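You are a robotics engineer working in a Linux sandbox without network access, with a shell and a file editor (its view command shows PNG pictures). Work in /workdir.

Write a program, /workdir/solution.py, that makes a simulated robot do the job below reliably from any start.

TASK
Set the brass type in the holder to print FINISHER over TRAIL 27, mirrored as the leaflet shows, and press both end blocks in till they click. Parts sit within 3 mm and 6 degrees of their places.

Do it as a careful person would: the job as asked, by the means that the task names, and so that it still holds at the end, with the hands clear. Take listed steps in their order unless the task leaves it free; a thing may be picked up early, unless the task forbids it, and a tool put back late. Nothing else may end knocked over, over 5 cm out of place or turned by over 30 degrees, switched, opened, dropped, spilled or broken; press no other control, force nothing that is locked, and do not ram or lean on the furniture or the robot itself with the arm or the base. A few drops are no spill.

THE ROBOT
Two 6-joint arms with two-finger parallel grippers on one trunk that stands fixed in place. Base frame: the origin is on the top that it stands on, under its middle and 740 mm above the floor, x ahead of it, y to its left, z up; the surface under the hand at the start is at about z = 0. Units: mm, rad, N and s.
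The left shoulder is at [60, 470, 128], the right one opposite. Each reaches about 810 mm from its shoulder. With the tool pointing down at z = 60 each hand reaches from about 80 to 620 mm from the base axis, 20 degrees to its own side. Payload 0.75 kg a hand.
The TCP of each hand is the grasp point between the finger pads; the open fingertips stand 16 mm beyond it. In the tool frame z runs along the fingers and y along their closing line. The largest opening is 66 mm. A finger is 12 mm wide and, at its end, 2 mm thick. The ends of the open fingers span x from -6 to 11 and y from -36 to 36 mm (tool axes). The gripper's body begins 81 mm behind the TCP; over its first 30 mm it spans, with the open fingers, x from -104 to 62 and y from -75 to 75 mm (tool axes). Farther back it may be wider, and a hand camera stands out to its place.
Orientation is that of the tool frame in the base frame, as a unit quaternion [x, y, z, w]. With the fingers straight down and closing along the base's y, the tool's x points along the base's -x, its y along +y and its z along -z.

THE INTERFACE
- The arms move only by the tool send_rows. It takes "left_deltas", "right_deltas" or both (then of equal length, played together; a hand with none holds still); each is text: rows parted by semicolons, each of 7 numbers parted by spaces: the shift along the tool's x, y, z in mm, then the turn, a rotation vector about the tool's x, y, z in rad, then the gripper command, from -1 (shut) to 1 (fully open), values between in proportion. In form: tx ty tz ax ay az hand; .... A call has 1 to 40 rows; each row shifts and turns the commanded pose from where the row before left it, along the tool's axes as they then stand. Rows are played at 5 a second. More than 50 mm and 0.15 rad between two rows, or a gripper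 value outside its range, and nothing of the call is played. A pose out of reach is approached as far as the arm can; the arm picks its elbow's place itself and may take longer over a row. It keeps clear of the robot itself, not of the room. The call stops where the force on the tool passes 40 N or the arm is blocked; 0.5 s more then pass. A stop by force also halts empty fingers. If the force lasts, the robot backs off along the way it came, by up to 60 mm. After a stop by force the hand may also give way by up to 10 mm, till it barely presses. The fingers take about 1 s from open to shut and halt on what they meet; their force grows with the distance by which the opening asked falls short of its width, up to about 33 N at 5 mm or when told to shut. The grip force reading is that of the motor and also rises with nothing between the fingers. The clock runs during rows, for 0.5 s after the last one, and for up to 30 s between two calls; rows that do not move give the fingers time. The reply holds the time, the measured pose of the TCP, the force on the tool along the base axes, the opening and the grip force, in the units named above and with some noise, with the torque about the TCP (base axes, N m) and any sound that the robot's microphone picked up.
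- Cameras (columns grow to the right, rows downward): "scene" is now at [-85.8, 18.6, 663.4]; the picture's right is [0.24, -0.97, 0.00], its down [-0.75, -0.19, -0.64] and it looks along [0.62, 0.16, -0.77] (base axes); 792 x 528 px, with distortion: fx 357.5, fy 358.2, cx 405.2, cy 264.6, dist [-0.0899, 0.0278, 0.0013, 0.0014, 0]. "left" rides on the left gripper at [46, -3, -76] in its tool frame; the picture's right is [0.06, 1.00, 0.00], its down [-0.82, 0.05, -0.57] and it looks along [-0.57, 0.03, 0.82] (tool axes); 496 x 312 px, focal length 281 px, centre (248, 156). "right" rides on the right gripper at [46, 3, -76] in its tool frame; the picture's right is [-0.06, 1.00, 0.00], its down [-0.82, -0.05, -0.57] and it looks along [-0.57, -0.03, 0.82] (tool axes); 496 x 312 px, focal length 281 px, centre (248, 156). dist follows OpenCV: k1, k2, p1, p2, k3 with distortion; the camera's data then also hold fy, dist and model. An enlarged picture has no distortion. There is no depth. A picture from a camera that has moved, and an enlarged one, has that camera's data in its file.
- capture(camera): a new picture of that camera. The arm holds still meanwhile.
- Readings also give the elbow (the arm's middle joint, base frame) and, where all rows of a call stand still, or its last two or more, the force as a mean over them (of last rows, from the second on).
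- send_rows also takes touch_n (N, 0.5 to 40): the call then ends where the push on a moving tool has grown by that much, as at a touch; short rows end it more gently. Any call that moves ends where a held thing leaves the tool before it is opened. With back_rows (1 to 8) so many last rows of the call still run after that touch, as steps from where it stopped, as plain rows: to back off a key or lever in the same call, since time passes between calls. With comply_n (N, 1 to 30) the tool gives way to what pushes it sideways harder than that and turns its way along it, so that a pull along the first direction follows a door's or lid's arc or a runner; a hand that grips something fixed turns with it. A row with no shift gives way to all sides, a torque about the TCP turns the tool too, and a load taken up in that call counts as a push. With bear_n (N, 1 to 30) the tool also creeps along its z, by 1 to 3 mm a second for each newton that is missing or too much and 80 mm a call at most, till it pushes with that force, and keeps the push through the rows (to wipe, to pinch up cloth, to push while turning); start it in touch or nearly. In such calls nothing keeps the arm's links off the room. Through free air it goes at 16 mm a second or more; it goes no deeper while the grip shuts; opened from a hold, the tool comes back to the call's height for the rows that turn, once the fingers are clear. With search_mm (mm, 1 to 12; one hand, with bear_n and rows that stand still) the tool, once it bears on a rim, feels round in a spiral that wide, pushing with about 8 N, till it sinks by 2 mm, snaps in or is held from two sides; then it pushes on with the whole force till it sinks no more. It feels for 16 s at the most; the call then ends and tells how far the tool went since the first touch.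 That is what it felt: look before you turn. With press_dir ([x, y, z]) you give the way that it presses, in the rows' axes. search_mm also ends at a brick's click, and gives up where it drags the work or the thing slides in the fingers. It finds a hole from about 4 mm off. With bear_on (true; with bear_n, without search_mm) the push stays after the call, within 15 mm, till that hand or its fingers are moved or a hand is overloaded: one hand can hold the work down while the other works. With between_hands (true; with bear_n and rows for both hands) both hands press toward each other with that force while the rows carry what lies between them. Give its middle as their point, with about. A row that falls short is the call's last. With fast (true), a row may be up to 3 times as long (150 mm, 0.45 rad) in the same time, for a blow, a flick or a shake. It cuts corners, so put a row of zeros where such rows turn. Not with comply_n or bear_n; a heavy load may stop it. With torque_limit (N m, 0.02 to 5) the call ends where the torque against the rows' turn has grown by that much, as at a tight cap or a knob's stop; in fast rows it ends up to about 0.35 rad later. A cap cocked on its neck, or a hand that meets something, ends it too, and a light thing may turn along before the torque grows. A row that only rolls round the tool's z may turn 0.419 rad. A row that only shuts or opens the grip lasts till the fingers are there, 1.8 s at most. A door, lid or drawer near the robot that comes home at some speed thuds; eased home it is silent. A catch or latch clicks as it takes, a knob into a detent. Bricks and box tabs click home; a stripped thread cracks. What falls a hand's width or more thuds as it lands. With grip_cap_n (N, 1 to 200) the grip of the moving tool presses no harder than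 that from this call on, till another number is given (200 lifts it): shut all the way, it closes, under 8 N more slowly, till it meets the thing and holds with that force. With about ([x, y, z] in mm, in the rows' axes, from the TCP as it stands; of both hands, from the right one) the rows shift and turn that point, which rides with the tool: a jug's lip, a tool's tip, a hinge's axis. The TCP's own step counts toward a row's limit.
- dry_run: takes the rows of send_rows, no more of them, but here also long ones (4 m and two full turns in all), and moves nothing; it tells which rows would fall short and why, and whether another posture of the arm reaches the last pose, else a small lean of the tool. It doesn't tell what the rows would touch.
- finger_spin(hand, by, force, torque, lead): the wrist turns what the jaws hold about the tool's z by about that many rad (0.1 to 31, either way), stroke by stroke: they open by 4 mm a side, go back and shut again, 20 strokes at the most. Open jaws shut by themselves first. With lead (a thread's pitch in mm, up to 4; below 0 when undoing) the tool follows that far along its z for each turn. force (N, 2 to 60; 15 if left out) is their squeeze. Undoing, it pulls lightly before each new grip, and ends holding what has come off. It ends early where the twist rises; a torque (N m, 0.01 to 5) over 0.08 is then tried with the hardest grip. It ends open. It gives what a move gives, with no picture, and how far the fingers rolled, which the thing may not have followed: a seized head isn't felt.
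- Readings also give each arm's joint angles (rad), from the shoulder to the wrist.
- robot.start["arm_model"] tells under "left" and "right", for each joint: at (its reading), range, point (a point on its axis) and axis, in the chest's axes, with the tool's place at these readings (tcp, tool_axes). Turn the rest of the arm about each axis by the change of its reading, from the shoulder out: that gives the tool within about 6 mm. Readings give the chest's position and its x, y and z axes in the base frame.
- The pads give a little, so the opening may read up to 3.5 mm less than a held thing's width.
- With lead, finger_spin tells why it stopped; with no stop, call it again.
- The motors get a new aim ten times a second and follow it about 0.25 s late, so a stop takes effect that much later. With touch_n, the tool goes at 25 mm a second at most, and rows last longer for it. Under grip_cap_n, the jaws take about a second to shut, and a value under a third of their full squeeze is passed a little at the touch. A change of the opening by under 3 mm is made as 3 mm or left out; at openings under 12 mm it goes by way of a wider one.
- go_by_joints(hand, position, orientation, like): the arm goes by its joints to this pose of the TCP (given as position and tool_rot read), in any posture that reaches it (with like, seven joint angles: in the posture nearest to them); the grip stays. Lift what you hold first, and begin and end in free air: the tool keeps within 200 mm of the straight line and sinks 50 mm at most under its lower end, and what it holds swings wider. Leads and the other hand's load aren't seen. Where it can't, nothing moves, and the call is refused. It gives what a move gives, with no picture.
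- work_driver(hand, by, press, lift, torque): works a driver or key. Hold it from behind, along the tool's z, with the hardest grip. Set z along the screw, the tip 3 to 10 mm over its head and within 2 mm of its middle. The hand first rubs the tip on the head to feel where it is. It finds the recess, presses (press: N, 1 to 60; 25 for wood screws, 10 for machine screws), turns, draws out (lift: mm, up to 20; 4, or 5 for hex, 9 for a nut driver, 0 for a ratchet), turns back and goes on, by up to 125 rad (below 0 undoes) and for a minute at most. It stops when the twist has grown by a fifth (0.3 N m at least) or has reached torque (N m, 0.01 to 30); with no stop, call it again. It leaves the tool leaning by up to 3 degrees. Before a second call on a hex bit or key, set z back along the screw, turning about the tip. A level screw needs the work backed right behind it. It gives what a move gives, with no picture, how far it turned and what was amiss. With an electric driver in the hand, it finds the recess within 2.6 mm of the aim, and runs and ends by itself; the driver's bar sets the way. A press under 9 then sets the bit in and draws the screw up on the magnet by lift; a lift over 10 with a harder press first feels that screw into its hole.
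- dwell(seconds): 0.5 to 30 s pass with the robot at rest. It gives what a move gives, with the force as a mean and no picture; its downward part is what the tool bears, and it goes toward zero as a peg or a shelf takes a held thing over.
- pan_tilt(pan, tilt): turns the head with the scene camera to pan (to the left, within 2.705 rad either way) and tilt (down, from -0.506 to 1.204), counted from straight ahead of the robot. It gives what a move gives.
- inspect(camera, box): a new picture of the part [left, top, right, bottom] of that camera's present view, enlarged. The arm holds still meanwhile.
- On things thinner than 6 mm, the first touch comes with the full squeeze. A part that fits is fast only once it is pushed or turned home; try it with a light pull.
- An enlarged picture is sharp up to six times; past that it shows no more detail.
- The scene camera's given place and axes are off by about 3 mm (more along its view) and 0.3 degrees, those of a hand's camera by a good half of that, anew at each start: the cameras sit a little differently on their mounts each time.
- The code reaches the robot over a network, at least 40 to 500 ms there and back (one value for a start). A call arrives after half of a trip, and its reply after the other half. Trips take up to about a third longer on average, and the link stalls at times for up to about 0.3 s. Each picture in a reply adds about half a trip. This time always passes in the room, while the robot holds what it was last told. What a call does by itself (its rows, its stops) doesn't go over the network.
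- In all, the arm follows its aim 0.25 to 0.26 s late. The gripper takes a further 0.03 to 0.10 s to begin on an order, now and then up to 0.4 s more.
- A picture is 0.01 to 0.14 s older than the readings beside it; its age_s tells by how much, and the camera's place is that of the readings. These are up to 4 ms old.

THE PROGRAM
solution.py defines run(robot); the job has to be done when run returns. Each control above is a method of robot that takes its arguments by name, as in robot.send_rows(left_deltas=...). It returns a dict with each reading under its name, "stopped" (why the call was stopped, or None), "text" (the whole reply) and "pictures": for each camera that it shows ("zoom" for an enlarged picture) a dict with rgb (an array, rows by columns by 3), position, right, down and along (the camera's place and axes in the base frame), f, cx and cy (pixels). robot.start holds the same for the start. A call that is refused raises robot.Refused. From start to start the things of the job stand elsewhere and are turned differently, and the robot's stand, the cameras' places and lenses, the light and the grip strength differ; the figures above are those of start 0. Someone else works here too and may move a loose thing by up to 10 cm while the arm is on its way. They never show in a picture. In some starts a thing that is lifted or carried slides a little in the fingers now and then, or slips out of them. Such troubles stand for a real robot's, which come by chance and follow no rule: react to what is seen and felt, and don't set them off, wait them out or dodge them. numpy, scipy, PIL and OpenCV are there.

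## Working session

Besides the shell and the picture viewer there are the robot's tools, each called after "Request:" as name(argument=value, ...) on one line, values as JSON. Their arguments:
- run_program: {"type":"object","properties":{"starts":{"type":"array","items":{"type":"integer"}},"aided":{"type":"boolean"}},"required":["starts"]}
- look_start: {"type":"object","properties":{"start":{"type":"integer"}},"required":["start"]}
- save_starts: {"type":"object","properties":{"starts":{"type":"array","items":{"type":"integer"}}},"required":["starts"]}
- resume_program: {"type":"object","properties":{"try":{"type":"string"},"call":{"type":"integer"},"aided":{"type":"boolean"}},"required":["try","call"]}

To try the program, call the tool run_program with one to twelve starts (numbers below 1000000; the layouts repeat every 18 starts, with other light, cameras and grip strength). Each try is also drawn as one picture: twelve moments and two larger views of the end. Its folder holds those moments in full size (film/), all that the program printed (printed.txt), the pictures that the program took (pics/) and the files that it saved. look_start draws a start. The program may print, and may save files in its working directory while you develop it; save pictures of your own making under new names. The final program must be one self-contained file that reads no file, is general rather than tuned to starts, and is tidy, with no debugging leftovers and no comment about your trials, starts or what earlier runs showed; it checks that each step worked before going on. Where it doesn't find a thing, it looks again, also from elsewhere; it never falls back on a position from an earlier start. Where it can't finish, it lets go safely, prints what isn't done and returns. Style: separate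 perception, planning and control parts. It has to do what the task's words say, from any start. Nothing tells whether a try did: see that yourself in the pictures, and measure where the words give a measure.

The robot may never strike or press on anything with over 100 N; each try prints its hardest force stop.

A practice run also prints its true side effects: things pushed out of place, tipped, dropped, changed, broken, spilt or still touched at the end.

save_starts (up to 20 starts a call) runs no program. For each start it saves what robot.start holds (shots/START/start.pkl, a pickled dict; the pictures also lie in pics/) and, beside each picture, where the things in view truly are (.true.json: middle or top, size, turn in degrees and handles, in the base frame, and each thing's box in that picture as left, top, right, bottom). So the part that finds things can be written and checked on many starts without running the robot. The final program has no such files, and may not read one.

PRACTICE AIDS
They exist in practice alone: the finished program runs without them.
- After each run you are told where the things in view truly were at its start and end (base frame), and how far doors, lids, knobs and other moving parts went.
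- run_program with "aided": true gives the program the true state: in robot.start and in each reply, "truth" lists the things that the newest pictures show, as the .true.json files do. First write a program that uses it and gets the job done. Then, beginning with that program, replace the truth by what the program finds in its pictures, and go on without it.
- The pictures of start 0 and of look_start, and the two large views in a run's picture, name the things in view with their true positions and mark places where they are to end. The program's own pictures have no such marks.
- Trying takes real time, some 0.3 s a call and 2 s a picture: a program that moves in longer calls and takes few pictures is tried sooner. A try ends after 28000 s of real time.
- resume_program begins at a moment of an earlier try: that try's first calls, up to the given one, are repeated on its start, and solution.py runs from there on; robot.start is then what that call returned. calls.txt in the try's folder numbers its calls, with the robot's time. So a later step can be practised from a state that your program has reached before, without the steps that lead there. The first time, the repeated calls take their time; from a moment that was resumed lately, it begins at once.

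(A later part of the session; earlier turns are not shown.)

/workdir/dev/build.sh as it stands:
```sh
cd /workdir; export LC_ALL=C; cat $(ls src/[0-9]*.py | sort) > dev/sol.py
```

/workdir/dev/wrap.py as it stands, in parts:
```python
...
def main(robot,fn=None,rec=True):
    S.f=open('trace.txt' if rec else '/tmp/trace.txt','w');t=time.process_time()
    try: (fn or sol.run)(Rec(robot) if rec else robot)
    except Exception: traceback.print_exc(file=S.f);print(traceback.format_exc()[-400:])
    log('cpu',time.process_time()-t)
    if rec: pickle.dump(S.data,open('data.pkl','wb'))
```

```bash
cd /workdir && cat src/1_base.py src/7_control.py src/6_plan.py | cut -c1-200 | head -c 29500
```

```text
"""Sets brass type in a hot-foil holder and locks both lines with their end blocks.

The head camera maps the table. Each hand camera then fixes its hand against that map and
against the piece that it handles, because the arms' own readings are millimetres off.
One arm sets every piece; the other brings over what the first cannot reach.

Parts: geometry, the things of the job, perception, planning, control, the job.
Units are mm and rad; a pose is a 4 x 4 matrix in the base frame.
"""
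import collections
import functools
import itertools
from dataclasses import dataclass, field, replace

import cv2
import numpy as np
from scipy.spatial import ConvexHull
from scipy.spatial.transform import Rotation

# ======================================================================================
# Geometry
# ======================================================================================

DEG = np.pi / 180
UP = np.array([0.0, 0.0, 1.0])


def make_pose(shift=(0, 0, 0), turn=(0, 0, 0)):
    """The pose with this position and rotation vector."""
    pose = np.eye(4)
    pose[:3, :3] = cv2.Rodrigues(np.array(turn, float))[0]
    pose[:3, 3] = shift
    return pose


def level_pose(position, yaw):
    return make_pose(position, (0, 0, yaw))


def inverse(pose):
    return np.linalg.inv(pose)


def apply(pose, points):
    return np.asarray(points, float) @ pose[:3, :3].T + pose[:3, 3]


def raised(pose, height):
    return make_pose((0, 0, height)) @ pose


def at_height(pose, height):
    return raised(pose, height - pose[2, 3])


def yaw_of(pose):
    return np.arctan2(pose[1, 0], pose[0, 0])


def turn_of(matrix):
    return Rotation.from_matrix(matrix[:3, :3]).as_rotvec()


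def difference(pose, other):
    """The shift and the turn, in base axes, that lead from other to pose."""
    return np.r_[pose[:3, 3] - other[:3, 3], turn_of(pose[:3, :3] @ other[:3, :3].T)]


def angle_between(pose, other):
    return norm(difference(pose, other)[3:])


def norm(vectors):
    return np.linalg.norm(vectors, axis=-1)


def unit(vectors):
    return vectors / (norm(vectors)[..., None] + 1e-12)


def stacked_corners(*levels):
    """The corners of level rectangles, each given by its two half sizes and its height."""
    return np.array([(x * sx, y * sy, z) for x, y, z in levels for sx in (-1, 1) for sy in (-1, 1)], float)


def box_corners(half_x, half_y, low, high):
    return stacked_corners((half_x, half_y, low), (half_x, half_y, high))


def grid(*axes):
    return np.stack(np.meshgrid(*axes, indexing="ij"), -1).reshape(-1, len(axes))


# ======================================================================================
# The things of the job
# ======================================================================================
# Each thing's frame lies under its middle. The holder's x points to the red stops and its
# y to the first line; a piece that is set has the holder's axes.

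BLANK, BLOCK = " ", "#"
LINES = ("FINISHER", "TRAIL 27")
SYMMETRIC = ("H", "I", "N", BLANK, BLOCK)
HALF_TURN = level_pose((0, 0, 0), np.pi)
QUARTER_TURNS = np.rint([make_pose(turn=turn) for turn in Rotation.create_group("O").as_rotvec()])

TYPE_WIDTH, TYPE_DEPTH, TYPE_SHOULDER, TYPE_HEIGHT = 15.0, 20.0, 21.0, 23.0
BLOCK_HALF, BLOCK_HEIGHT = (9.0, 10.0), 20.0
TYPE_SHAPE = stacked_corners((6.5, 9, 0), (7.5, 10, 1.2), (7.5, 10, TYPE_SHOULDER))
BLOCK_SHAPE = stacked_corners((6.5, 9, 0), (9, 10, 4), (9, 10, 19.3), (8, 10, BLOCK_HEIGHT))
TRAY_HALF, TRAY_FLOOR, TRAY_RIM = (81.0, 85.0), 6.0, 12.0
PLATE_HALF, PLATE_TOP = (100.0, 62.0), 8.0
BED_HALF, BED_TOP = (82.0, 47.0), 20.0
RAIL_TOP, RAIL_END, RAIL_WIDTH = 28.0, 78.3, 5.0
CHANNEL_Y, CHANNEL_HALF = (27.1, -27.1), (70.25, 10.5)
LABEL_MIDDLE, LABEL_HALF = (-30.4, -55.0), (35.5, 5.4)
CARTON_HALF = (90.0, 90.0, 40.0)
LEAFLET_HALF, LEAFLET_SLOPE = (215.0, 135.0), 62 * DEG

# The mirrored faces seen from above, in tenths of a mm; the metal lies left of each loop.
GLYPH_OUTLINES = {
    "A": "-16,84 -61,-84 -35,-84 -24,-41 24,-41 35,-84 61,-84 16,84 / 0,56 17,-14 -17,-14",
    "E": "61,84 -57,84 -57,56 30,56 30,15 -50,15 -50,-13 30,-13 30,-56 -61,-56 -61,-84 61,-84",
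    "F": "-61,84 -61,56 26,56 26,5 -58,5 -58,-23 26,-23 26,-84 61,-84 61,84",
    "H": "-61,84 -61,-84 -31,-84 -31,-12 31,-12 31,-84 61,-84 61,84 31,84 31,17 -31,17 -31,84",
    "I": "-18,84 -18,-84 18,-84 18,84",
    "L": "61,84 26,84 26,-56 -61,-56 -61,-84 61,-84",
    "N": "-61,84 -61,-84 -27,-84 34,41 34,-84 61,-84 61,84 27,84 -34,-41 -34,84",
    "P": "-36,78 -51,65 -59,46 -62,25 -56,2 -41,-16 -19,-25 29,-25 29,-84 61,-84 61,84 -12,84"
         " / 30,56 29,3 -12,3 -27,14 -30,34 -23,50 -9,56",
    "R": "-35,78 -52,59 -56,29 -49,1 -28,-15 -62,-84 -30,-84 0,-20 31,-20 31,-84 60,-84 60,84 -13,84"
         " / 31,56 31,7 -11,7 -24,15 -28,35 -21,51 -10,56",
    "S": "8,84 -17,83 -35,77 -48,66 -58,43 -29,39 -19,56 1,60 19,57 26,46 26,36 19,24 -38,7 -52,-5"
         " -58,-18 -61,-37 -56,-60 -37,-77 -15,-83 12,-83 38,-76 52,-64 61,-45 59,-38 34,-33 24,-53"
         " 0,-58 -19,-55 -30,-46 -32,-31 -22,-18 34,-2 48,11 55,27 54,52 45,69 30,79",
    "T": "-61,84 -61,56 -15,56 -15,-84 15,-84 15,56 61,56 61,84",
    "2": "-33,77 -47,65 -54,52 -54,22 -38,-4 4,-38 20,-56 -58,-56 -58,-84 58,-84 57,-60 50,-45 27,-20"
         " -12,13 -23,33 -19,50 -5,57 14,54 25,34 56,36 50,59 36,74 15,83 -7,85",
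    "5": "-49,84 -49,58 19,58 22,20 -1,28 -23,27 -46,15 -58,-9 -60,-33 -54,-53 -43,-69 -22,-81 10,-85"
         " 36,-78 53,-61 60,-40 30,-37 14,-58 -6,-57 -17,-51 -24,-40 -25,-19 -18,-5 -5,1 9,0 24,-10"
         " 55,-9 49,84",
    "7": "-57,84 -57,58 -17,-12 -6,-47 -1,-84 34,-84 30,-51 23,-25 9,5 -25,56 57,56 57,84",
}
GLYPHS = {name: [np.array([pair.split(",") for pair in loop.split()], float) / 10 for loop in text.split("/")]
          for name, text in GLYPH_OUTLINES.items()}


def label(name):
    return {BLANK: "the blank", BLOCK: "an end block", None: "a piece"}.get(name, f"the {name}")


class Setback(Exception):
    """A step did not work; the job goes on from a fresh look at the table."""


@dataclass(eq=False)
class Piece:
    """A piece of type or an end block. Type whose face has not been read has no name."""
    name: str
    pose: np.ndarray

    @property
    def size(self):
        if self.name == BLOCK:
            return np.array([2 * BLOCK_HALF[0], 2 * BLOCK_HALF[1], BLOCK_HEIGHT])
        return np.array([TYPE_WIDTH, TYPE_DEPTH, TYPE_SHOULDER])

    @property
    def corners(self):
        return apply(self.pose, box_corners(*self.size[:2] / 2, 0, self.size[2]))

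    @property
    def middle(self):
        return apply(self.pose, UP * self.size / 2)

    @property
    def upright(self):
        return self.pose[2, 2] > 0.9


@dataclass
class Stray:
    """A patch of brass (no name) or of an end block's blue that no known piece explains, with its close views."""
    name: str
    point: np.ndarray
    views: list


@dataclass
class Table:
    """What is known of the table: its fittings, its bare spots, the loose pieces and those in each line."""
    holder: np.ndarray
    leaflet: np.ndarray = None
    bare: np.ndarray = None
    trays: list = field(default_factory=list)
    cartons: list = field(default_factory=list)
    strays: list = field(default_factory=list)
    loose: list = field(default_factory=list)
    lines: tuple = field(default_factory=lambda: ([], []))

    @property
    def pieces(self):
        return self.loose + self.lines[0] + self.lines[1]

    def ground(self, point):
        """The height of what a piece at this place stands on."""
        place = abs(apply(inverse(self.holder), point)[:2])
        if np.all(place < BED_HALF):
            return BED_TOP
        if np.all(place < PLATE_HALF):
            return PLATE_TOP
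        in_tray = any(np.all(abs(apply(inverse(tray), point)[:2]) < TRAY_HALF) for tray in self.trays)
        return TRAY_FLOOR if in_tray else 0.0


# ======================================================================================
# Control
# ======================================================================================

FULL_OPENING = 66.0
PAD_GIVE = 1.0
ROW_TIME = 0.2
FAST, SLOW = 130.0, 15.0
LEVERS = np.array([450.0, 450.0, 400.0, 220.0, 220.0, 40.0])


class Friction:
    """How far each joint comes to rest from its command, by its load and the way it last turned.

    Each joint has a small Kalman filter over the terms 1, load, way and way x load, in mrad.
    """

    def __init__(self):
        self.terms = np.array([(0, 0, -2, 0), (-1, 22, -9, -10), (4, 4, -8, 0),
                               (0, 0, -1, 0), (0, 0, -4, 0), (0, 0, -3, 0)], float)
        doubts = [(1, 0, 1, 0), (5, 8, 4, 5), (4, 4, 3, 2), (1, 0, 1, 0), (2, 0, 2, 0), (1, 0, 2, 0)]
        self.covariances = np.array([np.diag(np.square(doubt)) for doubt in doubts], float)
        self.noise = np.array([2.0, 3.0, 4.0, 2.0, 3.5, 3.5])

    @staticmethod
    def features(loads, ways):
        return np.c_[np.ones(6), loads, ways, ways * loads]

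    def lag(self, loads, ways):
        return (self.features(loads, ways) * self.terms).sum(1) / 1000

    def learn(self, loads, ways, lags):
        for joint, feature in enumerate(self.features(loads, ways)):
            if ways[joint]:
                covariance = self.covariances[joint] + np.diag([0.01, 0, 0.01, 0]) * self.noise[joint] ** 2
                gain = covariance @ feature / (feature @ covariance @ feature + self.noise[joint] ** 2)
                self.terms[joint] += gain * (1000 * lags[joint] - feature @ self.terms[joint])
                self.covariances[joint] = covariance - np.outer(gain, feature @ covariance)


class Arm:
    """Drives one arm so that its true fingertips go where they are wanted."""

    def __init__(self, robot, side):
        self.robot, self.side = robot, side
        self.hand = Hand(robot.start, side)
        self.chain = self.hand.chain
        self.friction = Friction()
        self.angles, self.clicks = self.chain.zero, 0
        self.read(robot.start)
        self.commanded = self.chain.tool
        self.opening = FULL_OPENING

    @property
    def tips(self):
        return self.hand.forward(self.angles)[0]

    @property
    def gripping(self):
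        return self.opening == 0 and self.width > 8 and self.reply[f"{self.side}_grasp_force"] > 5

    def read(self, reply):
        """Takes in a reply; the coarsely rounded joint angles are refined by the tool's position."""
        angles = np.array(reply[f"{self.side}_joint angles"])[JOINTS]
        pose, jacobian = self.chain.forward(angles)
        slopes = jacobian[:3]
        miss = reply[f"{self.side}_position"] - pose[:3, 3]
        angles = angles + slopes.T @ np.linalg.solve(slopes @ slopes.T + 280.0 ** 2 * np.eye(3), miss)
        self.hand.fade(2 + norm((angles - self.angles) * np.maximum(LEVERS, 100)))
        self.angles, self.width, self.reply = angles, reply[f"{self.side}_width"], reply
        self.clicks += any(line.startswith("heard") and ("snap" in line or "click" in line)
                           for line in reply["text"].splitlines())

    def play(self, poses, **options):
        """Sends the tool through these poses, one a row. Gives the reason if the arm was stopped."""
        rows = []
        for pose in poses:
            step = difference(inverse(self.commanded) @ pose, np.eye(4))
            for left in range(int(max(norm(step[:3]) / 48, norm(step[3:]) / 0.145)) + 1, 0, -1):
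                step = difference(inverse(self.commanded) @ pose, np.eye(4)) / left
                self.commanded = self.commanded @ make_pose(step[:3], step[3:])
                rows.append(" ".join(f"{value:.6f}" for value in (*step, 2 * self.opening / FULL_OPENING - 1)))
        for first in range(0, len(rows), 40):
            self.read(self.robot.send_rows(**{f"{self.side}_deltas": ";".join(rows[first:first + 40])}, **options))
            if self.reply["stopped"]:
                self.commanded = self.chain.forward(self.angles)[0]
                return self.reply["stopped"]
        return None

    def stroke(self, goal, speed, free=False):
        """Moves the tips straight toward a goal, leading each joint by its friction. Tells if it ran to its end."""
        way = difference(goal, self.tips)
        length = max(norm(way[:3]), 140 * norm(way[3:]))
        count = int(length / speed / ROW_TIME + 0.4 * length ** 0.5) + 2
        times = np.arange(1, count + 1) / count
        path = straight_path(self.hand, self.angles, goal, times ** 2 * (3 - 2 * times))
        if path is None:
            raise Setback(f"the {self.side} arm cannot reach its goal")
        anchor, ways, poses = self.angles, np.zeros(6), []
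        for angles in path:
            turning = abs(angles - anchor) * LEVERS > 0.3
            ways, anchor = np.where(turning, np.sign(angles - anchor), ways), np.where(turning, angles, anchor)
            command = angles - self.friction.lag(self.chain.loads(angles), ways)
            poses.append(self.chain.forward(command)[0])
        stopped = self.play(poses)
        if free and not stopped:
            self.friction.learn(self.chain.loads(self.angles), ways, self.angles - command)
        return not stopped

    def glide(self, goal, speed=FAST):
        """Moves through free air. Friction alone can stop a fast move, so it is tried once more, slowly."""
        if not (self.stroke(goal, speed, True) or "force" in self.reply["stopped"] and self.stroke(goal, speed / 3, True)):
            raise Setback(f"the {self.side} arm was {self.reply['stopped'].split(';')[0]}")

    def settle(self, goal, tolerance):
        """Corrects the tips until they are within a tolerance (mm along the tool's axes) of a goal."""
        for _ in range(8):
            miss = difference(inverse(goal) @ self.tips, np.eye(4))
            if np.all(abs(miss[:3]) < tolerance) and norm(miss[3:]) < 1.2 * DEG:
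                return
            self.glide(goal, 2 * SLOW)

    def set_opening(self, opening):
        self.opening = opening
        self.play([self.commanded])

    def jump(self, goal):
        """Goes to a goal in free air by the joints, which also makes the commanded pose known exactly."""
        angles = self.hand.solve(goal)
        pose = self.chain.forward(angles)[0]
        try:
            self.read(self.robot.go_by_joints(hand=self.side, position=pose[:3, 3].tolist(),
                                              orientation=Rotation.from_matrix(pose[:3, :3]).as_quat().tolist(),
                                              like=np.insert(angles, 2, 0.0).tolist()))
        except self.robot.Refused:
            self.glide(goal)
        else:
            self.commanded = self.chain.forward(self.angles)[0] if self.reply["stopped"] else pose

    def look(self):
        """A view from the hand's camera, placed as the hand is thought to be."""
        view = take_view(self.robot, self.side)
        view.pose = self.tips @ self.hand.mount
        return view

    def look_closer(self, wide, point):
        view = take_close_view(self.robot, self.side, wide, point, 3)
        hide_fingers(view, self.tips, self.width)
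        return view


# ======================================================================================
# Planning
# ======================================================================================
# A grip is the pose of the tips in the frame of the piece that they hold.

FINGERS_DOWN = make_pose(turn=(0, np.pi, 0))
CARRY_HEIGHT, SURVEY_HEIGHT = 68.0, 200.0
POLE_HALF, POLE_FOOT_HALF = 35.0, 55.0
CHANNEL_OPENING = 30.0
GRIP_OFFSETS = ((0, 0, -1.5), (0, 0, -5), (4, 0, -2), (-4, 0, -2))
ELBOW_BENDS = (0.85, 0.6, 0.3)  # a nearly straight arm is the last resort: friction drowns what it feels
MOST_LEAN = 21 * DEG  # a piece that is let go leaning less than this tips onto its lowest side


@dataclass
class Move:
    """One arm's carrying of a piece to a goal pose, which is either its final place or a stop on the way."""
    side: str
    piece: Piece
    grip: np.ndarray
    opening: float
    goal: np.ndarray
    final: bool


def slot_pose(table, line, index):
    """Where the piece with this index belongs in a line; the end block sits at the channel's other end."""
    x = BLOCK_HALF[0] - CHANNEL_HALF[0] if index == len(LINES[line]) else CHANNEL_HALF[0] - (index + 0.5) * TYPE_WIDTH
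    return table.holder @ make_pose((x, CHANNEL_Y[line], BED_TOP))


def is_in_slot(piece, slot):
    miss = difference(inverse(slot) @ facing_like(piece, slot).pose, np.eye(4))
    return norm(miss[:3]) < (2.8 if piece.name in GLYPHS else 4.5) and norm(miss[3:]) < 6 * DEG


def obstacles(table, ignored=None):
    """What the gripper must keep out of, as boxes: their poses and their half sizes."""
    boxes = [(np.eye(4), (2000, 2000, 0)), (np.eye(4), (POLE_HALF, POLE_HALF, 700)),
             (np.eye(4), (POLE_FOOT_HALF, POLE_FOOT_HALF, 30)), (table.holder, (*PLATE_HALF, PLATE_TOP)),
             (table.holder, (123, 12, PLATE_TOP)), (table.holder, (*BED_HALF, BED_TOP))]
    for y, side in itertools.product(CHANNEL_Y, (-1, 1)):
        rail, wall = (0, y + side * (CHANNEL_HALF[1] + RAIL_WIDTH / 2), 0), (side * (RAIL_END - 4), y, 0)
        boxes += [(table.holder @ make_pose(rail), (RAIL_END, RAIL_WIDTH / 2, RAIL_TOP)),
                  (table.holder @ make_pose(wall), (4, CHANNEL_HALF[1], RAIL_TOP))]
    boxes += [(tray, (*TRAY_HALF, TRAY_RIM)) for tray in table.trays]
    boxes += [(carton, CARTON_HALF) for carton in table.cartons]
    boxes += [(piece.pose @ make_pose(UP * piece.size / 2), piece.size / 2) for piece in table.pieces
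              if piece is not ignored]
    if table.leaflet is not None:
        boxes.append((table.leaflet @ make_pose((0, 0, -50)), (LEAFLET_HALF[0] + 10, LEAFLET_HALF[1] + 10, 56)))
    return tuple(np.array(part) for part in zip(*boxes))


@functools.lru_cache(None)
def gripper_points(opening):
    """Points on the gripper's surface, in the frame of the tips."""
    share, side, height = grid((-1, -0.5, 0, 0.5, 1), (-1, 1), (0, 4, 8, 13, 20, 30, 45, 60, 80)).T
    fingers = [np.c_[share * (5 + 0.3 * height), side * (opening / 2 + thickness), -height]
               for thickness in (0.1 * height, 2 + 0.43 * height)]
    body = grid(np.linspace(-62, 62, 5), np.linspace(-75, 75, 9), (-95, -130, -200))
    motor = grid((-110, -85), np.linspace(-30, 30, 4), (-95, -130, -170))
    return np.vstack(fingers + [body, motor])


def clearance(points, boxes):
    """How far the nearest of these points is from the nearest box; negative inside."""
    poses, halves = boxes
    return (abs((points - poses[:, None, :3, 3]) @ poses[:, :3, :3]) - halves[:, None]).max(-1).min()


def pitched(degrees):
    return make_pose(turn=(0, degrees * DEG, 0))


def slant(tips):
    """How far the fingers point away from straight down."""
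    return np.arccos(np.clip(-tips[2, 2], -1, 1))


def drawn_back(tips):
    """The pose from which the open fingers come in along their length."""
    return tips @ make_pose(UP * max(CARRY_HEIGHT - tips[2, 3], 30) / tips[2, 2])


def has_room(tips, opening, boxes):
    poses = (tips, tips @ make_pose(-15 * UP), drawn_back(tips), raised(tips, 40))
    return all(clearance(apply(pose, gripper_points(opening)), boxes) > 1.5 for pose in poses)


def reaches(hand, tips, bend=ELBOW_BENDS[-1]):
    """Whether a hand can work at this pose and above it, with its elbow bent at least so far."""
    solutions = (hand.solve(pose) for pose in (drawn_back(tips), raised(tips, 40)))
    return all(angles is not None and np.all(hand.room(angles) > (0.1, 0.1, bend, 0.1, 0.1, 0.15)) for angles in solutions)


def holds(piece):
    """The grips at a piece's middle that take it from above by two opposite sides; the steepest first."""
    middle = make_pose(UP * piece.size / 2)
    grips = [middle @ turn @ pitched(pitch) for turn in QUARTER_TURNS for pitch in range(-40, 50, 10)]
    grips = [grip for grip in grips if slant(piece.pose @ grip) < 45 * DEG and abs((piece.pose @ grip)[2, 1]) < 0.6]
    return sorted(grips, key=lambda grip: slant(piece.pose @ grip) - 0.03 * grip[1, 1] - 0.03 * abs(grip[1, 1]))


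def plan_grip(hand, piece, hold, boxes, bend, offsets=GRIP_OFFSETS):
    """A grip near this hold, and an opening, for which the fingers have room; None if there is none."""
    if reaches(hand, piece.pose @ hold, bend):
        for offset, spare in itertools.product(offsets, (16, 8)):
            grip, opening = hold @ make_pose(offset), float(round(abs(hold[:3, 1]) @ piece.size + spare))
            if has_room(piece.pose @ grip, opening, boxes):
                return grip, opening
    return None


def plan_setting(hand, piece, slot, boxes, bend):
    """The move that takes a piece straight to its slot, with the camera on the line's open side."""
    for hold in holds(piece):
        across = hold[1, 1] > 0.9 or (piece.name == BLOCK and hold[1, 1] < -0.9)
        if across and slant(hold) < 15 * DEG and hold[2, 0] < 0.01:
            goal = slot if hold[1, 1] > 0 else slot @ HALF_TURN
            found = plan_grip(hand, piece, hold, boxes, bend, GRIP_OFFSETS[:1])
            if found and reaches(hand, goal @ found[0]):
                return Move(hand.side, piece, *found, goal, True)
    return None


def settled(attitude):
    """The attitude into which a leaning body tips."""
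    axis = attitude[:3, abs(attitude[2, :3]).argmax()]
    tilt = np.cross(axis * np.sign(axis[2]), UP)
    return make_pose(turn=unit(tilt) * np.arcsin(norm(tilt))) @ attitude


def resting_on(spot, piece, attitude):
    """The piece in an attitude, with its middle over a spot and its lowest corner on it."""
    turned = Piece(piece.name, attitude)
    return Piece(piece.name, make_pose(spot - np.r_[turned.middle[:2], turned.corners[:, 2].min()]) @ attitude)


def best_release(grip):
    """The cost and the attitude of letting a piece go from this grip so that it ends most nearly upright."""
    options = []
    for pitch in range(-30, 40, 10):
        attitude = FINGERS_DOWN @ pitched(pitch) @ inverse(grip)
        lean = angle_between(attitude, settled(attitude))
        if lean < MOST_LEAN:
            options.append((abs(pitch * DEG) + 3 * lean + 4 * (1 - settled(attitude)[2, 2]), attitude))
    return min(options, key=lambda option: option[0])


def free_spots(table, boxes, effort):
    """The bare spots with room for a piece: those of least effort, and a thinner choice of the others."""
    spots = sorted((spot for spot in table.bare if clearance(spot[None] + 32 * UP, boxes) > 31), key=effort)
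    return spots[:8] + spots[8:120:6]


def landings(hand, piece, grip, opening, spots, boxes, heading):
    """The poses on bare spots in which a hand can let a piece go, each with the piece as it then rests."""
    attitude = best_release(grip)[1]
    for turn, spot in itertools.product((0, 45, -45, 90, -90, 135, -135, 180), spots):
        turned = level_pose((0, 0, 0), heading - yaw_of(settled(attitude)) + turn * DEG) @ attitude
        goal = resting_on(spot, piece, turned).pose
        if has_room(goal @ grip, opening, boxes) and reaches(hand, goal @ grip, ELBOW_BENDS[1]):
            yield goal, resting_on(spot, piece, settled(turned))


def plan_transfer(hands, table, piece, slot, boxes, bend, least=-1):
    """The move that puts a piece on a bare spot, as nearly upright as can be, from where it can go on.

    From there the first of the hands must be able to set it, or else to turn it up further.
    The height of its z must end as least or more: 1 is upright, 0 on its side, -1 upside down.
    """
    def effort(spot):
        reach = max(norm((spot - either.chain.shoulder)[:2]) for either in (hand, hands[0]))
        return norm(spot - piece.middle) + norm(spot - slot[:3, 3]) + 6 * max(reach - 480, 0)

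    def leads_on(rested):
        if rested.upright:
            return not piece.upright or plan_setting(hands[0], rested, slot, boxes, bend + 0.05)
        return plan_transfer([hand], table, rested, slot, boxes, bend, round(rested.pose[2, 2]) + 1)

    options = [hold for hold in holds(piece) if settled(best_release(hold)[1])[2, 2] > least - 0.5]
    options.sort(key=lambda hold: round(slant(piece.pose @ hold) + best_release(hold)[0], 2))
    grips = ((hand, plan_grip(hand, piece, hold, boxes, bend)) for hold in options for hand in hands)
    for hand, (grip, opening) in itertools.islice((pair for pair in grips if pair[1]), 4):
        spots = free_spots(table, boxes, effort)
        for goal, rested in itertools.islice(landings(hand, piece, grip, opening, spots, boxes, yaw_of(slot)), 0, 100, 3):
            if leads_on(rested):
                return Move(hand.side, piece, grip, opening, goal, False)
    return None


def plan_move(hands, table, piece, slot, direct=True):
    """The next move of a piece toward a slot; None if no hand can take it."""
    hands = sorted(hands, key=lambda hand: norm(hand.chain.shoulder - table.holder[:3, 3]))
    if not reaches(hands[0], slot @ FINGERS_DOWN):
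        hands.reverse()
    boxes = obstacles(table, piece)
    for bend in ELBOW_BENDS:
        move = ((direct and plan_setting(hands[0], piece, slot, boxes, bend))
                or plan_transfer(hands, table, piece, slot, boxes, bend, 1 if piece.upright else -1))
        if move:
            return move
    return None


def plan_circling(hand, table, point):
    """The poses from which a hand's camera sees a point from up to four sides."""
    toward = np.arctan2(*(point - hand.chain.shoulder)[1::-1])
    poses = [level_pose((*point[:2], CARRY_HEIGHT + 10), toward + turn * DEG) @ FINGERS_DOWN @ make_pose((70, 0, 0))
             for turn in (-135, -45, 45, 135)]
    return [pose for pose in poses if has_room(pose, 66.0, obstacles(table)) and reaches(hand, pose)]


def plan_lookouts(hand, table):
    """The high poses from which a hand's camera sees its side of the table."""
    inward = -np.sign(hand.chain.shoulder[1])
    poses = [at_height(level_pose(hand.chain.shoulder, inward * turn * DEG) @ make_pose((reach, 0, 0)) @ FINGERS_DOWN,
                       SURVEY_HEIGHT - 40) for turn in (80, 45, 10, -25) for reach in (220, 380)]
    return [pose for pose in poses if has_room(pose, 66.0, obstacles(table)) and reaches(hand, pose)]


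def straight_path(hand, angles, goal, shares):
    """The joint angles at these shares of the straight way to a goal; None if it leaves the arm's reach."""
    end = hand.solve(goal)
    if end is None:
        return None
    start = hand.forward(angles)[0][:3, 3]
    path = []
    for share in shares:
        blend = angles + share * (end - angles)
        pose = hand.forward(blend)[0]
        pose[:3, 3] = start + share * (goal[:3, 3] - start)
        path.append(hand.solve(pose, blend))
    return None if any(step is None for step in path) else path


def plan_route(hand, angles, goal, table):
    """The waypoints to a goal that keep the gripper off the pole, the leaflet and the arm's own foot."""
    poses, halves = obstacles(table)
    boxes = np.r_[poses, [make_pose(hand.chain.shoulder)]], np.r_[halves, [(50, 50, 150)]]
    start = hand.forward(angles)[0]

    def room(pose):
        return clearance(apply(pose, gripper_points(36.0)), boxes)

    def is_free(origin, end):
        path = straight_path(hand, origin, end, np.linspace(0.05, 0.95, 12)) if origin is not None else None
        return path is not None and all(room(hand.forward(step)[0]) > needed for step in path)

    needed = min(room(start) - 1, room(goal) - 1, 15)
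    if is_free(angles, goal):
        return [goal]
    places = grid(np.arange(150, 451, 75), np.arange(-400, 401, 80), [max(start[2, 3], goal[2, 3])])
    for place in sorted(places, key=lambda place: norm(place - start[:3, 3]) + norm(place - goal[:3, 3])):
        for via in (make_pose(place, turn_of(start)), make_pose(place, turn_of(goal))):
            if room(via) > needed and is_free(angles, via) and is_free(hand.solve(via), goal):
                return [via, goal]
    raise Setback("there is no free way for the hand")
```

```bash
cd /workdir && sh dev/build.sh && cat > solution.py <<'E'
import sys; sys.path.insert(0,'/workdir/dev')
import wrap
def run(robot): wrap.main(robot)
E
cp solution.py dev/solution_dev.py; cat src/4_survey.py src/5_hand.py
```

```text
# ======================================================================================
# Perception: the table through the head camera
# ======================================================================================

TABLE_TINT = np.array([0.89, 1.0, 0.86])


def blobs(view, mask, height, least, most):
    """The middles, on a level plane, of a mask's patches whose area (square mm) lies in a range."""
    _, _, stats, middles = cv2.connectedComponentsWithStats(np.uint8(mask))
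    points = view.on_level(middles[1:], height)
    areas = stats[1:, cv2.CC_STAT_AREA] * (view.depth(points) / view.focal) ** 2
    return points[(areas > least) & (areas < most)]


def is_brass(rgb):
    red, green, blue = np.moveaxis(rgb + 3, -1, 0)
    return (blue < 0.38 * red) & (green > 0.42 * red) & (green > 1.5 * blue)


def is_red(rgb):
    red, green, blue = np.moveaxis(rgb + 3, -1, 0)
    return (red > 1.7 * green) & (green < 1.4 * blue)


def is_blue(rgb):
    red, green, blue = np.moveaxis(rgb + 3, -1, 0)
    return (blue > 1.45 * red) & (blue > 1.15 * green)


def is_warm(rgb):
    red, green, blue = np.moveaxis(rgb + 3, -1, 0)
    return (red > 1.06 * green) & (green > 1.25 * blue)


def is_table(rgb):
    red, green, blue = np.moveaxis(rgb + 3, -1, 0)
    return (green > 1.03 * red) & (green > 1.06 * blue)


def table_colours(view):
    """The colours of the spots of the table top that a view shows."""
    spots = view.project(grid(np.arange(80, 500, 15.0), np.arange(-450, 450, 15.0), [0.0]))
    return view.colours(np.vstack([spots[view.shows(spots)], view.centre])[None])[0] + 1


def balance_colours(view):
    """Takes the colour cast out of a whole view, going by the table top."""
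    colours = table_colours(view)
    view.tint(np.clip(TABLE_TINT / np.median(colours / colours[:, 1:2], 0), 0.8, 1.2))


def holder_guesses(view):
    """The holder's likely poses, from pairs of red stops, the best first."""
    fits = []
    for far, near in itertools.permutations(blobs(view, is_red(view.rgb), RAIL_TOP, 30, 500), 2):
        if abs(norm(far - near) - 2 * CHANNEL_Y[0]) < 8:
            stops = level_pose((far + near) / 2 * (1, 1, 0), np.arctan2(*(far - near)[1::-1]) - np.pi / 2)
            fits.append(fit_model(view, lambda pose: holder_edges(view.eye, pose), stops @ make_pose((-74, 0, 0)),
                                  [10, 10, 0, 0, 0, 0.15], (10, 6, 4)))
    return [fit.pose for fit in sorted(fits, key=lambda fit: -fit.support) if fit.support > 0.45]


def find_leaflet(view, holder):
    """The pose of the leaflet's middle, from the nearest long edge of the largest pale patch."""
    red, green, blue = np.moveaxis(view.rgb, -1, 0)
    brightness = np.median(table_colours(view)[:, 1])
    pale = (red > 0.97 * green) & (red < 1.2 * green) & (blue > 0.75 * green) & (green > 0.75 * brightness)
    pale = cv2.morphologyEx(np.uint8(pale), cv2.MORPH_OPEN, np.ones((3, 3)))
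    pale = cv2.morphologyEx(pale, cv2.MORPH_CLOSE, np.ones((7, 7)))
    outlines = cv2.findContours(pale, cv2.RETR_EXTERNAL, cv2.CHAIN_APPROX_SIMPLE)[0]
    feet = []
    for outline in sorted(outlines, key=cv2.contourArea)[-3:]:
        corners = view.on_level(cv2.approxPolyDP(cv2.convexHull(outline), 4, True)[:, 0], 0)
        feet += [(a, b) for a, b in zip(corners, np.roll(corners, 1, 0)) if 1.4 < norm(a - b) / LEAFLET_HALF[0] < 2.3]
    if not feet:
        return None
    a, b = min(feet, key=lambda foot: norm(sum(foot) / 2 - holder[:3, 3]))
    along = (a - b) * np.sign(np.cross(a - b, a - holder[:3, 3])[2])
    foot = level_pose((a + b) / 2, np.arctan2(along[1], along[0]))
    return foot @ make_pose(turn=(LEAFLET_SLOPE, 0, 0)) @ make_pose((0, LEAFLET_HALF[1], 0))


def find_tray(view):
    """The pose of the tray that fills the middle of a close view."""
    count, labels, stats, _ = cv2.connectedComponentsWithStats(np.uint8(is_warm(view.rgb)))
    if count < 2:
        return None
    pixels = np.argwhere(labels == 1 + stats[1:, cv2.CC_STAT_AREA].argmax())[::7, ::-1]
    (x, y), _, angle = cv2.minAreaRect(np.float32(view.on_level(pixels, TRAY_FLOOR)[:, :2]))
    fit = max((fit_model(view, lambda pose: tray_edges(view.eye, pose), level_pose((x, y, 0), (angle + turn) * DEG),
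                         [10, 10, 0, 0, 0, 0.1], (10, 6, 3, 2)) for turn in (0, 90)), key=lambda fit: fit.support)
    return fit.pose if fit.support > 0.6 else None


def find_plain(view, name, foot, reach):
    """Fits an upright blank or end block that stands within reach of this point."""
    poses = [level_pose(foot, yaw) for yaw in np.arange(0, 180, 10) * DEG]
    found = search_model(view, lambda pose: piece_edges(view.eye, name, pose), poses, reach, 1.0)
    return max((fit_resting(view, name, slid(view, pose, shift, 15) @ level_pose((0, 0, 0), turn))
                for _, pose, shift in found[:4] for turn in (0, np.pi / 2)), key=lambda fit: fit.support)


def facing_like(piece, holder):
    """The piece, or its half turn if that looks the same and is nearer to the holder's way round."""
    if piece.name in SYMMETRIC and piece.pose[:3, 0] @ holder[:3, 0] < 0:
        return Piece(piece.name, piece.pose @ HALF_TURN)
    return piece


def identify_brass(view, table, point):
    """The upright piece of type whose sides show as a patch of brass at this point."""
    foot = point + 7 * unit((point - view.eye) * (1, 1, 0))
    foot[2] = table.ground(foot)
    likeness, piece = read_glyph(view, foot, 9)
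    if likeness < LIKENESS:
        fit = find_plain(view, BLANK, foot, 9)
        piece = Piece(BLANK, fit.pose)
        if fit.support < 0.7 or max(glyph_likeness(view, name, pose) for name in GLYPHS
                                    for pose in (fit.pose, fit.pose @ HALF_TURN)) > 0.6:
            return None
    return facing_like(piece, table.holder)


def identify_blue(view, table, point):
    """The end block that shows as a blue patch at this point."""
    fit = find_plain(view, BLOCK, np.r_[point[:2], table.ground(point)], 9)
    return Piece(BLOCK, fit.pose) if fit.support > 0.6 else None


def unexplained(view, table, mask, margin=1.5):
    """The part of a mask that shows neither a known piece nor the leaflet."""
    known = np.zeros_like(view.hidden)
    for piece in table.pieces:
        view.paint(known, piece.corners, margin * view.focal / view.depth(piece.middle))
    if table.leaflet is not None:
        view.paint(known, apply(table.leaflet, box_corners(*LEAFLET_HALF, 0, 1)))
    return mask & (known == 0)


def within_work_area(points):
    return points[(norm(points[:, :2]) > 65) & (points[:, 0] > -50) & (points[:, 0] < 660) & (abs(points[:, 1]) < 750)]


def find_strays(view, table, margin=1.5):
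    strays = []
    for colour, name in ((is_brass, None), (is_blue, BLOCK)):
        mask = cv2.erode(np.uint8(unexplained(view, table, colour(view.rgb), margin)), None)
        for point in within_work_area(blobs(view, mask, 14, 25, 2500)):
            on_bed = view.on_level(view.project(point), BED_TOP + 12)
            strays.append(Stray(name, on_bed if table.ground(on_bed) == BED_TOP else point, []))
    return strays


class Surveyor:
    """Maps the table with the head camera, whose mounting error it takes from the holder."""

    def __init__(self, robot):
        self.robot = robot
        self.correction = np.eye(4)
        self.wide = self.holder = self.leaflet = None

    def look_wide(self):
        self.wide = take_view(self.robot, "scene")
        self.wide.pose = self.correction @ self.wide.given_pose
        balance_colours(self.wide)
        return self.wide

    def look_at(self, point, zoom=4):
        return take_close_view(self.robot, "scene", self.wide, point, zoom)

    def find_holder(self):
        """Finds the holder, which is screwed down, turning the head if need be."""
        for pan in (None, 0.3, 0.8, -0.3):
            if pan is not None:
                self.robot.pan_tilt(pan=pan, tilt=0.9)
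            for guess in holder_guesses(self.look_wide())[:3]:
                view = self.look_at(guess[:3, 3])
                fit = fit_model(view, lambda pose: holder_edges(view.eye, pose), guess,
                                [10, 10, 10, 0.006, 0.006, 0.1], (6, 3, 1.5, 1))
                if fit.support > 0.6:
                    self.holder = level_pose(fit.pose[:3, 3] * (1, 1, 0), yaw_of(fit.pose))
                    self.correction = self.holder @ inverse(fit.pose)
                    return
        raise Setback("the holder is not in sight")

    @staticmethod
    def gather(view, table, earlier):
        """Adds what a close view shows to the table.

        At the first look all pieces stand upright. Later, one that has left its place may lie
        anyhow, so it is noted as a stray, to be examined from all sides.
        """
        def is_new(piece):
            return (piece is not None and view.shows(view.project(piece.corners)).all()
                    and all(norm(piece.middle - other.middle) > 10 for other in table.pieces))

        if earlier is None:
            found = ((identify_blue if stray.name == BLOCK else identify_brass)(view, table, stray.point)
                     for stray in find_strays(view, table))
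        else:
            found = ((confirm if old in earlier.loose else confirm_in_line)(view, old)
                     for old in earlier.pieces if old.upright and old.name and is_new(old))
        for piece in filter(is_new, found):
            table.loose.append(piece)

    def survey(self, earlier):
        """A new map of the table, with every piece listed as loose."""
        if self.holder is None:
            self.find_holder()
        wide = self.look_wide()
        if (leaflet := find_leaflet(wide, self.holder)) is not None:
            self.leaflet = leaflet
        table = Table(self.holder, self.leaflet)
        spots = grid(np.arange(80, 500, 20.0), np.arange(-300, 500, 20.0), [0.0])
        around = wide.project(spots[:, None] + grid([-35, 0, 35], [-35, 0, 35], [0]))
        table.bare = spots[(is_table(wide.colours(around)) & wide.shows(around)).all(1)]

        views = [self.look_at(apply(self.holder, BED_TOP * UP))]
        for point in within_work_area(blobs(wide, is_warm(wide.rgb), TRAY_FLOOR, 12000, 50000)):
            view = self.look_at(point)
            if (tray := find_tray(view)) is not None:
                table.trays.append(tray)
                views.append(view)
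            else:
                table.cartons.append(make_pose(wide.on_level(wide.project(point), CARTON_HALF[2])))
        for view in views:
            self.gather(view, table, earlier)
        for point in within_work_area(blobs(wide, unexplained(wide, table, ~is_table(wide.rgb)), 12, 150, 2500)):
            views.append(self.look_at(point, 6))
            self.gather(views[-1], table, earlier)
        for view in views[::-1]:
            for stray in find_strays(view, table):
                if all(norm(stray.point - other.point) > 15 for other in table.strays if other.name == stray.name):
                    table.strays.append(Stray(stray.name, stray.point, [view]))
        return table


# ======================================================================================
# Perception: where a hand truly is, and what it holds
# ======================================================================================
# A hand's pose is that of its "tips": the point between the fingers' ends, with the tool's axes.

JOINTS = [0, 1, 3, 4, 5, 6]
CRANK = 0.195  # the elbow's reading with the arm straight
TIPS_IN_TOOL = make_pose((3.0, 0.0, 16.0))
CAMERA_IN_TIPS = {"left": make_pose((43.2, -2.5, -92.1), (-0.4894, -0.4622, 1.4596)),
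                  "right": make_pose((43.2, 2.5, -92.1), (-0.4689, -0.4977, 1.5749))}


class Chain:
    """An arm's links as its motors read them."""

    def __init__(self, start, side):
        model = start["arm_model"][side]
        chest = make_pose(start["chest position"], turn_of(np.transpose(start["chest axes"])))
        self.zero, self.limits = np.array(model["at"])[JOINTS], np.array(model["range"])[JOINTS]
        self.points = apply(chest, np.array(model["point"])[JOINTS])
        self.axes = unit(np.array(model["axis"])[JOINTS]) @ chest[:3, :3].T
        self.tool = chest @ make_pose(model["tcp"], turn_of(np.transpose(model["tool_axes"])))
        self.shoulder = self.points[1]

    def forward(self, angles):
        """The tool's pose and its Jacobian."""
        motion, points, axes = np.eye(4), [], []
        for point, axis, angle in zip(self.points, self.axes, angles - self.zero):
            points.append(apply(motion, point))
            axes.append(motion[:3, :3] @ axis)
            step = make_pose(turn=axis * angle)
            step[:3, 3] = point - step[:3, :3] @ point
            motion = motion @ step
        pose = motion @ self.tool
        return pose, np.vstack([np.cross(axes, pose[:3, 3] - points).T, np.transpose(axes)])

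    def guess(self, tool):
        """Rough joint angles for a pose of the tool, with the elbow up and the wrist bent down."""
        wrist = apply(tool @ inverse(self.tool), self.points[4]) - self.shoulder
        span = norm(self.points[2] - self.points[1]) + norm(self.points[4] - self.points[2])
        half_bend, rise = np.arccos(min(norm(wrist) / span, 0.99)), np.arcsin(unit(wrist)[2])
        swing = np.arctan2(wrist[1], wrist[0]) * self.axes[0, 2]
        angles = np.array([swing, np.pi / 2 - CRANK - rise - half_bend, CRANK + 2 * half_bend, 0, 1.3, 0])
        for _ in range(6):
            pose, jacobian = self.forward(angles)
            angles[3:5] += np.linalg.lstsq(jacobian[3:, 3:], np.cross(pose[:3, 2], tool[:3, 2]), rcond=0.05)[0][:2]
        angles[5] = yaw_of(inverse(pose) @ tool) * (jacobian[3:, 5] @ pose[:3, 2])
        return angles

    def loads(self, angles):
        """How long a lever the hand's weight has on each joint, as a share of a usual reach."""
        return abs(self.forward(angles)[1][2]) / 400


class Hand:
    """The true pose of a hand for given joint readings: a Kalman filter over the arm's errors.

    The errors are those of the joints' zeros, their sag, the tool's mount, the arm's foot,
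    and a local one that fades as the hand moves on.
    """
    ZEROS, SAG, TOOL, FOOT, LOCAL = (slice(start, start + 6) for start in range(0, 30, 6))
    DOUBT = np.r_[0.01, 0.015, 0.015, 0.03, 0.03, 0.07, 0, 0.015, 0.015, 0, 0.02, 0, [4] * 3, [0.02] * 3,
                  5, 5, 1, 0.003, 0.003, 0.005, [0.8] * 3, [0.005] * 3]

    def __init__(self, start, side):
        self.side, self.chain = side, Chain(start, side)
        self.errors = np.zeros(len(self.DOUBT))
        self.covariance = np.diag(self.DOUBT ** 2)
        self.mount = CAMERA_IN_TIPS[side]

    def forward(self, angles):
        """The pose of the tips, and how it changes with each error; the first six columns are the Jacobian."""
        loads = self.chain.loads(angles)
        tool, jacobian = self.chain.forward(angles + self.errors[self.ZEROS] + loads * self.errors[self.SAG])
        foot, mount, local = (make_pose(*self.errors[part].reshape(2, 3)) for part in (self.FOOT, self.TOOL, self.LOCAL))
        tips = tool @ TIPS_IN_TOOL @ mount
        jacobian[:3] += np.cross(jacobian[3:].T, tips[:3, 3] - tool[:3, 3]).T
        tips = foot @ tips
        tips[:3, :3] = local[:3, :3] @ tips[:3, :3]
        tips[:3, 3] += local[:3, 3]
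        by_foot = np.eye(6)
        by_foot[:3, 3:] = np.cross(np.eye(3), tips[:3, 3]).T
        return tips, np.hstack([jacobian, jacobian * loads, np.kron(np.eye(2), tips[:3, :3]), by_foot, np.eye(6)])

    def solve(self, goal, angles=None):
        """The joint readings that put the tips at a goal, or None if it is out of reach."""
        if angles is None:
            angles = self.chain.guess(goal @ inverse(TIPS_IN_TOOL))
        for _ in range(25):
            tips, jacobian = self.forward(angles)
            step = np.linalg.lstsq(jacobian[:, :6], difference(goal, tips), rcond=None)[0]
            angles = angles + step / max(1.0, abs(step).max() / 0.4)
            if abs(step).max() < 1e-4:
                angles[5] = (angles[5] + np.pi) % (2 * np.pi) - np.pi
                return angles if self.room(angles).min() > 0.03 else None
        return None

    def room(self, angles):
        """How far each joint is from its nearer limit."""
        return np.minimum(angles - self.chain.limits[:, 0], self.chain.limits[:, 1] - angles)

    def fade(self, distance):
        kept = np.ones(len(self.DOUBT))
        kept[self.LOCAL] = np.exp(-distance / 150)
        self.errors = self.errors * kept
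        self.covariance = self.covariance * np.outer(kept, kept) + np.diag((1 - kept ** 2) * self.DOUBT ** 2)

    def calibrate_mount(self, view, opening):
        """Finds the camera's place on the hand from the outline of the open fingers."""
        view.pose = self.mount
        fit = fit_model(view, lambda pose: finger_edges(pose, opening), np.eye(4), [3] * 3 + [0.003] * 3,
                        (6, 3, 1.5, 0.8))
        if fit.support > 0.6:
            self.mount = inverse(fit.pose) @ self.mount
        return fit.support > 0.6

    def locate(self, view, angles, table, ignored=None):
        """Corrects the errors, and the view's pose, by the known things in view. Tells whether they matched."""
        tips, slopes = self.forward(angles)
        prior = slopes @ self.covariance @ slopes.T
        fit = fit_landmarks(view, landmark_edges(view, table, tips[:3, 3], ignored), tips[:3, 3], prior)
        if fit.seen < 40 or fit.support < 0.65:
            return False
        gain = self.covariance @ slopes.T @ np.linalg.inv(prior)
        seen = inverse(fit.pose) @ tips
        for _ in range(2):
            self.errors = self.errors + gain @ difference(seen, self.forward(angles)[0])
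        self.covariance = self.covariance - gain @ (prior - fit.covariance) @ gain.T
        view.pose = seen @ self.mount
        return True


def landmark_edges(view, table, place, ignored):
    """The edges of holder, trays and glyphs near a place, but for those behind a piece."""
    def distance(points):
        return norm(points[..., :2] - place[:2])

    edges = np.vstack([holder_edges(view.eye, table.holder)] + [tray_edges(view.eye, tray) for tray in table.trays])
    edges = edges[distance(edges[:, POINT]) < 240]
    edges[:, SLACK] = np.hypot(edges[:, SLACK], 0.003 * distance(edges[:, POINT]))
    covered = np.zeros_like(view.hidden)
    for piece in table.pieces:
        if distance(piece.middle) < 240:
            view.paint(covered, piece.corners, 3)
    pixels = np.int32(np.clip(view.project(edges[:, POINT]), 0, view.size - 1))
    glyphs = [moved(glyph_edges(piece.name), piece.pose) for piece in table.pieces
              if piece.name in GLYPHS and piece.upright and piece is not ignored and distance(piece.middle) < 100]
    for glyph in glyphs:
        glyph[:, SLACK] = 0.4
    return np.vstack([edges[covered[pixels[:, 1], pixels[:, 0]] == 0]] + [glyph[::2] for glyph in glyphs])


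def fit_landmarks(view, edges, place, prior):
    """Fits the motion, about a place, that takes the landmarks to where the view shows them."""
    frame = make_pose(place)
    doubt = np.sqrt(np.diag(prior))

    def fitted(start):
        fit = fit_model(view, lambda pose: moved(edges, pose), np.eye(4), prior, (4, 2.5, 1.5, 1), frame, start)
        return fit.support * min(fit.seen, 150), fit

    fits = [fitted(None)]
    if len(edges) > 40 and (fits[0][1].support < 0.8 or doubt[:3].max() > 3):
        heights, yaws = (step * np.arange(-round(2 * doubt[axis] / step), round(2 * doubt[axis] / step) + 1)
                         for axis, step in ((2, 7.0), (5, 2.5 * DEG)))
        poses = [frame @ level_pose(UP * height, yaw) @ inverse(frame) for height in heights for yaw in yaws]
        reach = np.clip(3 * doubt[:2].max(), 8, 24)
        middle = view.on_level(view.centre, 15)
        for _, pose, shift in search_model(view, lambda pose: moved(edges[::2], pose), poses, reach, reach / 10)[:3]:
            fits.append(fitted(make_pose(view.on_level(view.centre + shift, 15) - middle) @ pose))
    return max(fits, key=lambda pair: pair[0])[1]


def fit_held(view, name, tips, seat):
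    """The pose, in the frame of the tips, of the piece that was last held in this seat; None if it is gone."""
    def model(pose):
        return piece_edges(view.eye, name, pose)

    def fitted(guess, doubt):
        return fit_model(view, model, guess, [doubt, 0.5, doubt, 0.005, 0.04 * doubt, 0.005], (1.5, 1.0, 0.8), tips)

    def merit(fit):
        change = difference(fit.pose @ make_pose(UP * 16), tips @ seat @ make_pose(UP * 16))
        return fit.score - 2 * min(norm(change[:3]), 4) - 0.5 * norm(change[3:]) / DEG

    fits = [fitted(tips @ seat, 0.1), fitted(tips @ seat, 3)]
    if fits[0].support < 0.75 or fits[1].support > fits[0].support + 0.1:
        poses = [tips @ make_pose((x, 0, z), (0, pitch * DEG, 0)) @ seat
                 for x, z, pitch in grid((-6, -3, 0, 3, 6), (-3, 0, 3, 6), (-30, -20, -10, 0, 10, 20, 30))]
        fits += [fitted(slid(view, pose, shift, 15), 3) for _, pose, shift in search_model(view, model, poses, 1.6, 0.8)[:8]]
    fit = max(fits, key=merit)
    return inverse(tips) @ fit.pose if fit.support > 0.5 and fit.seen > 20 else None
```

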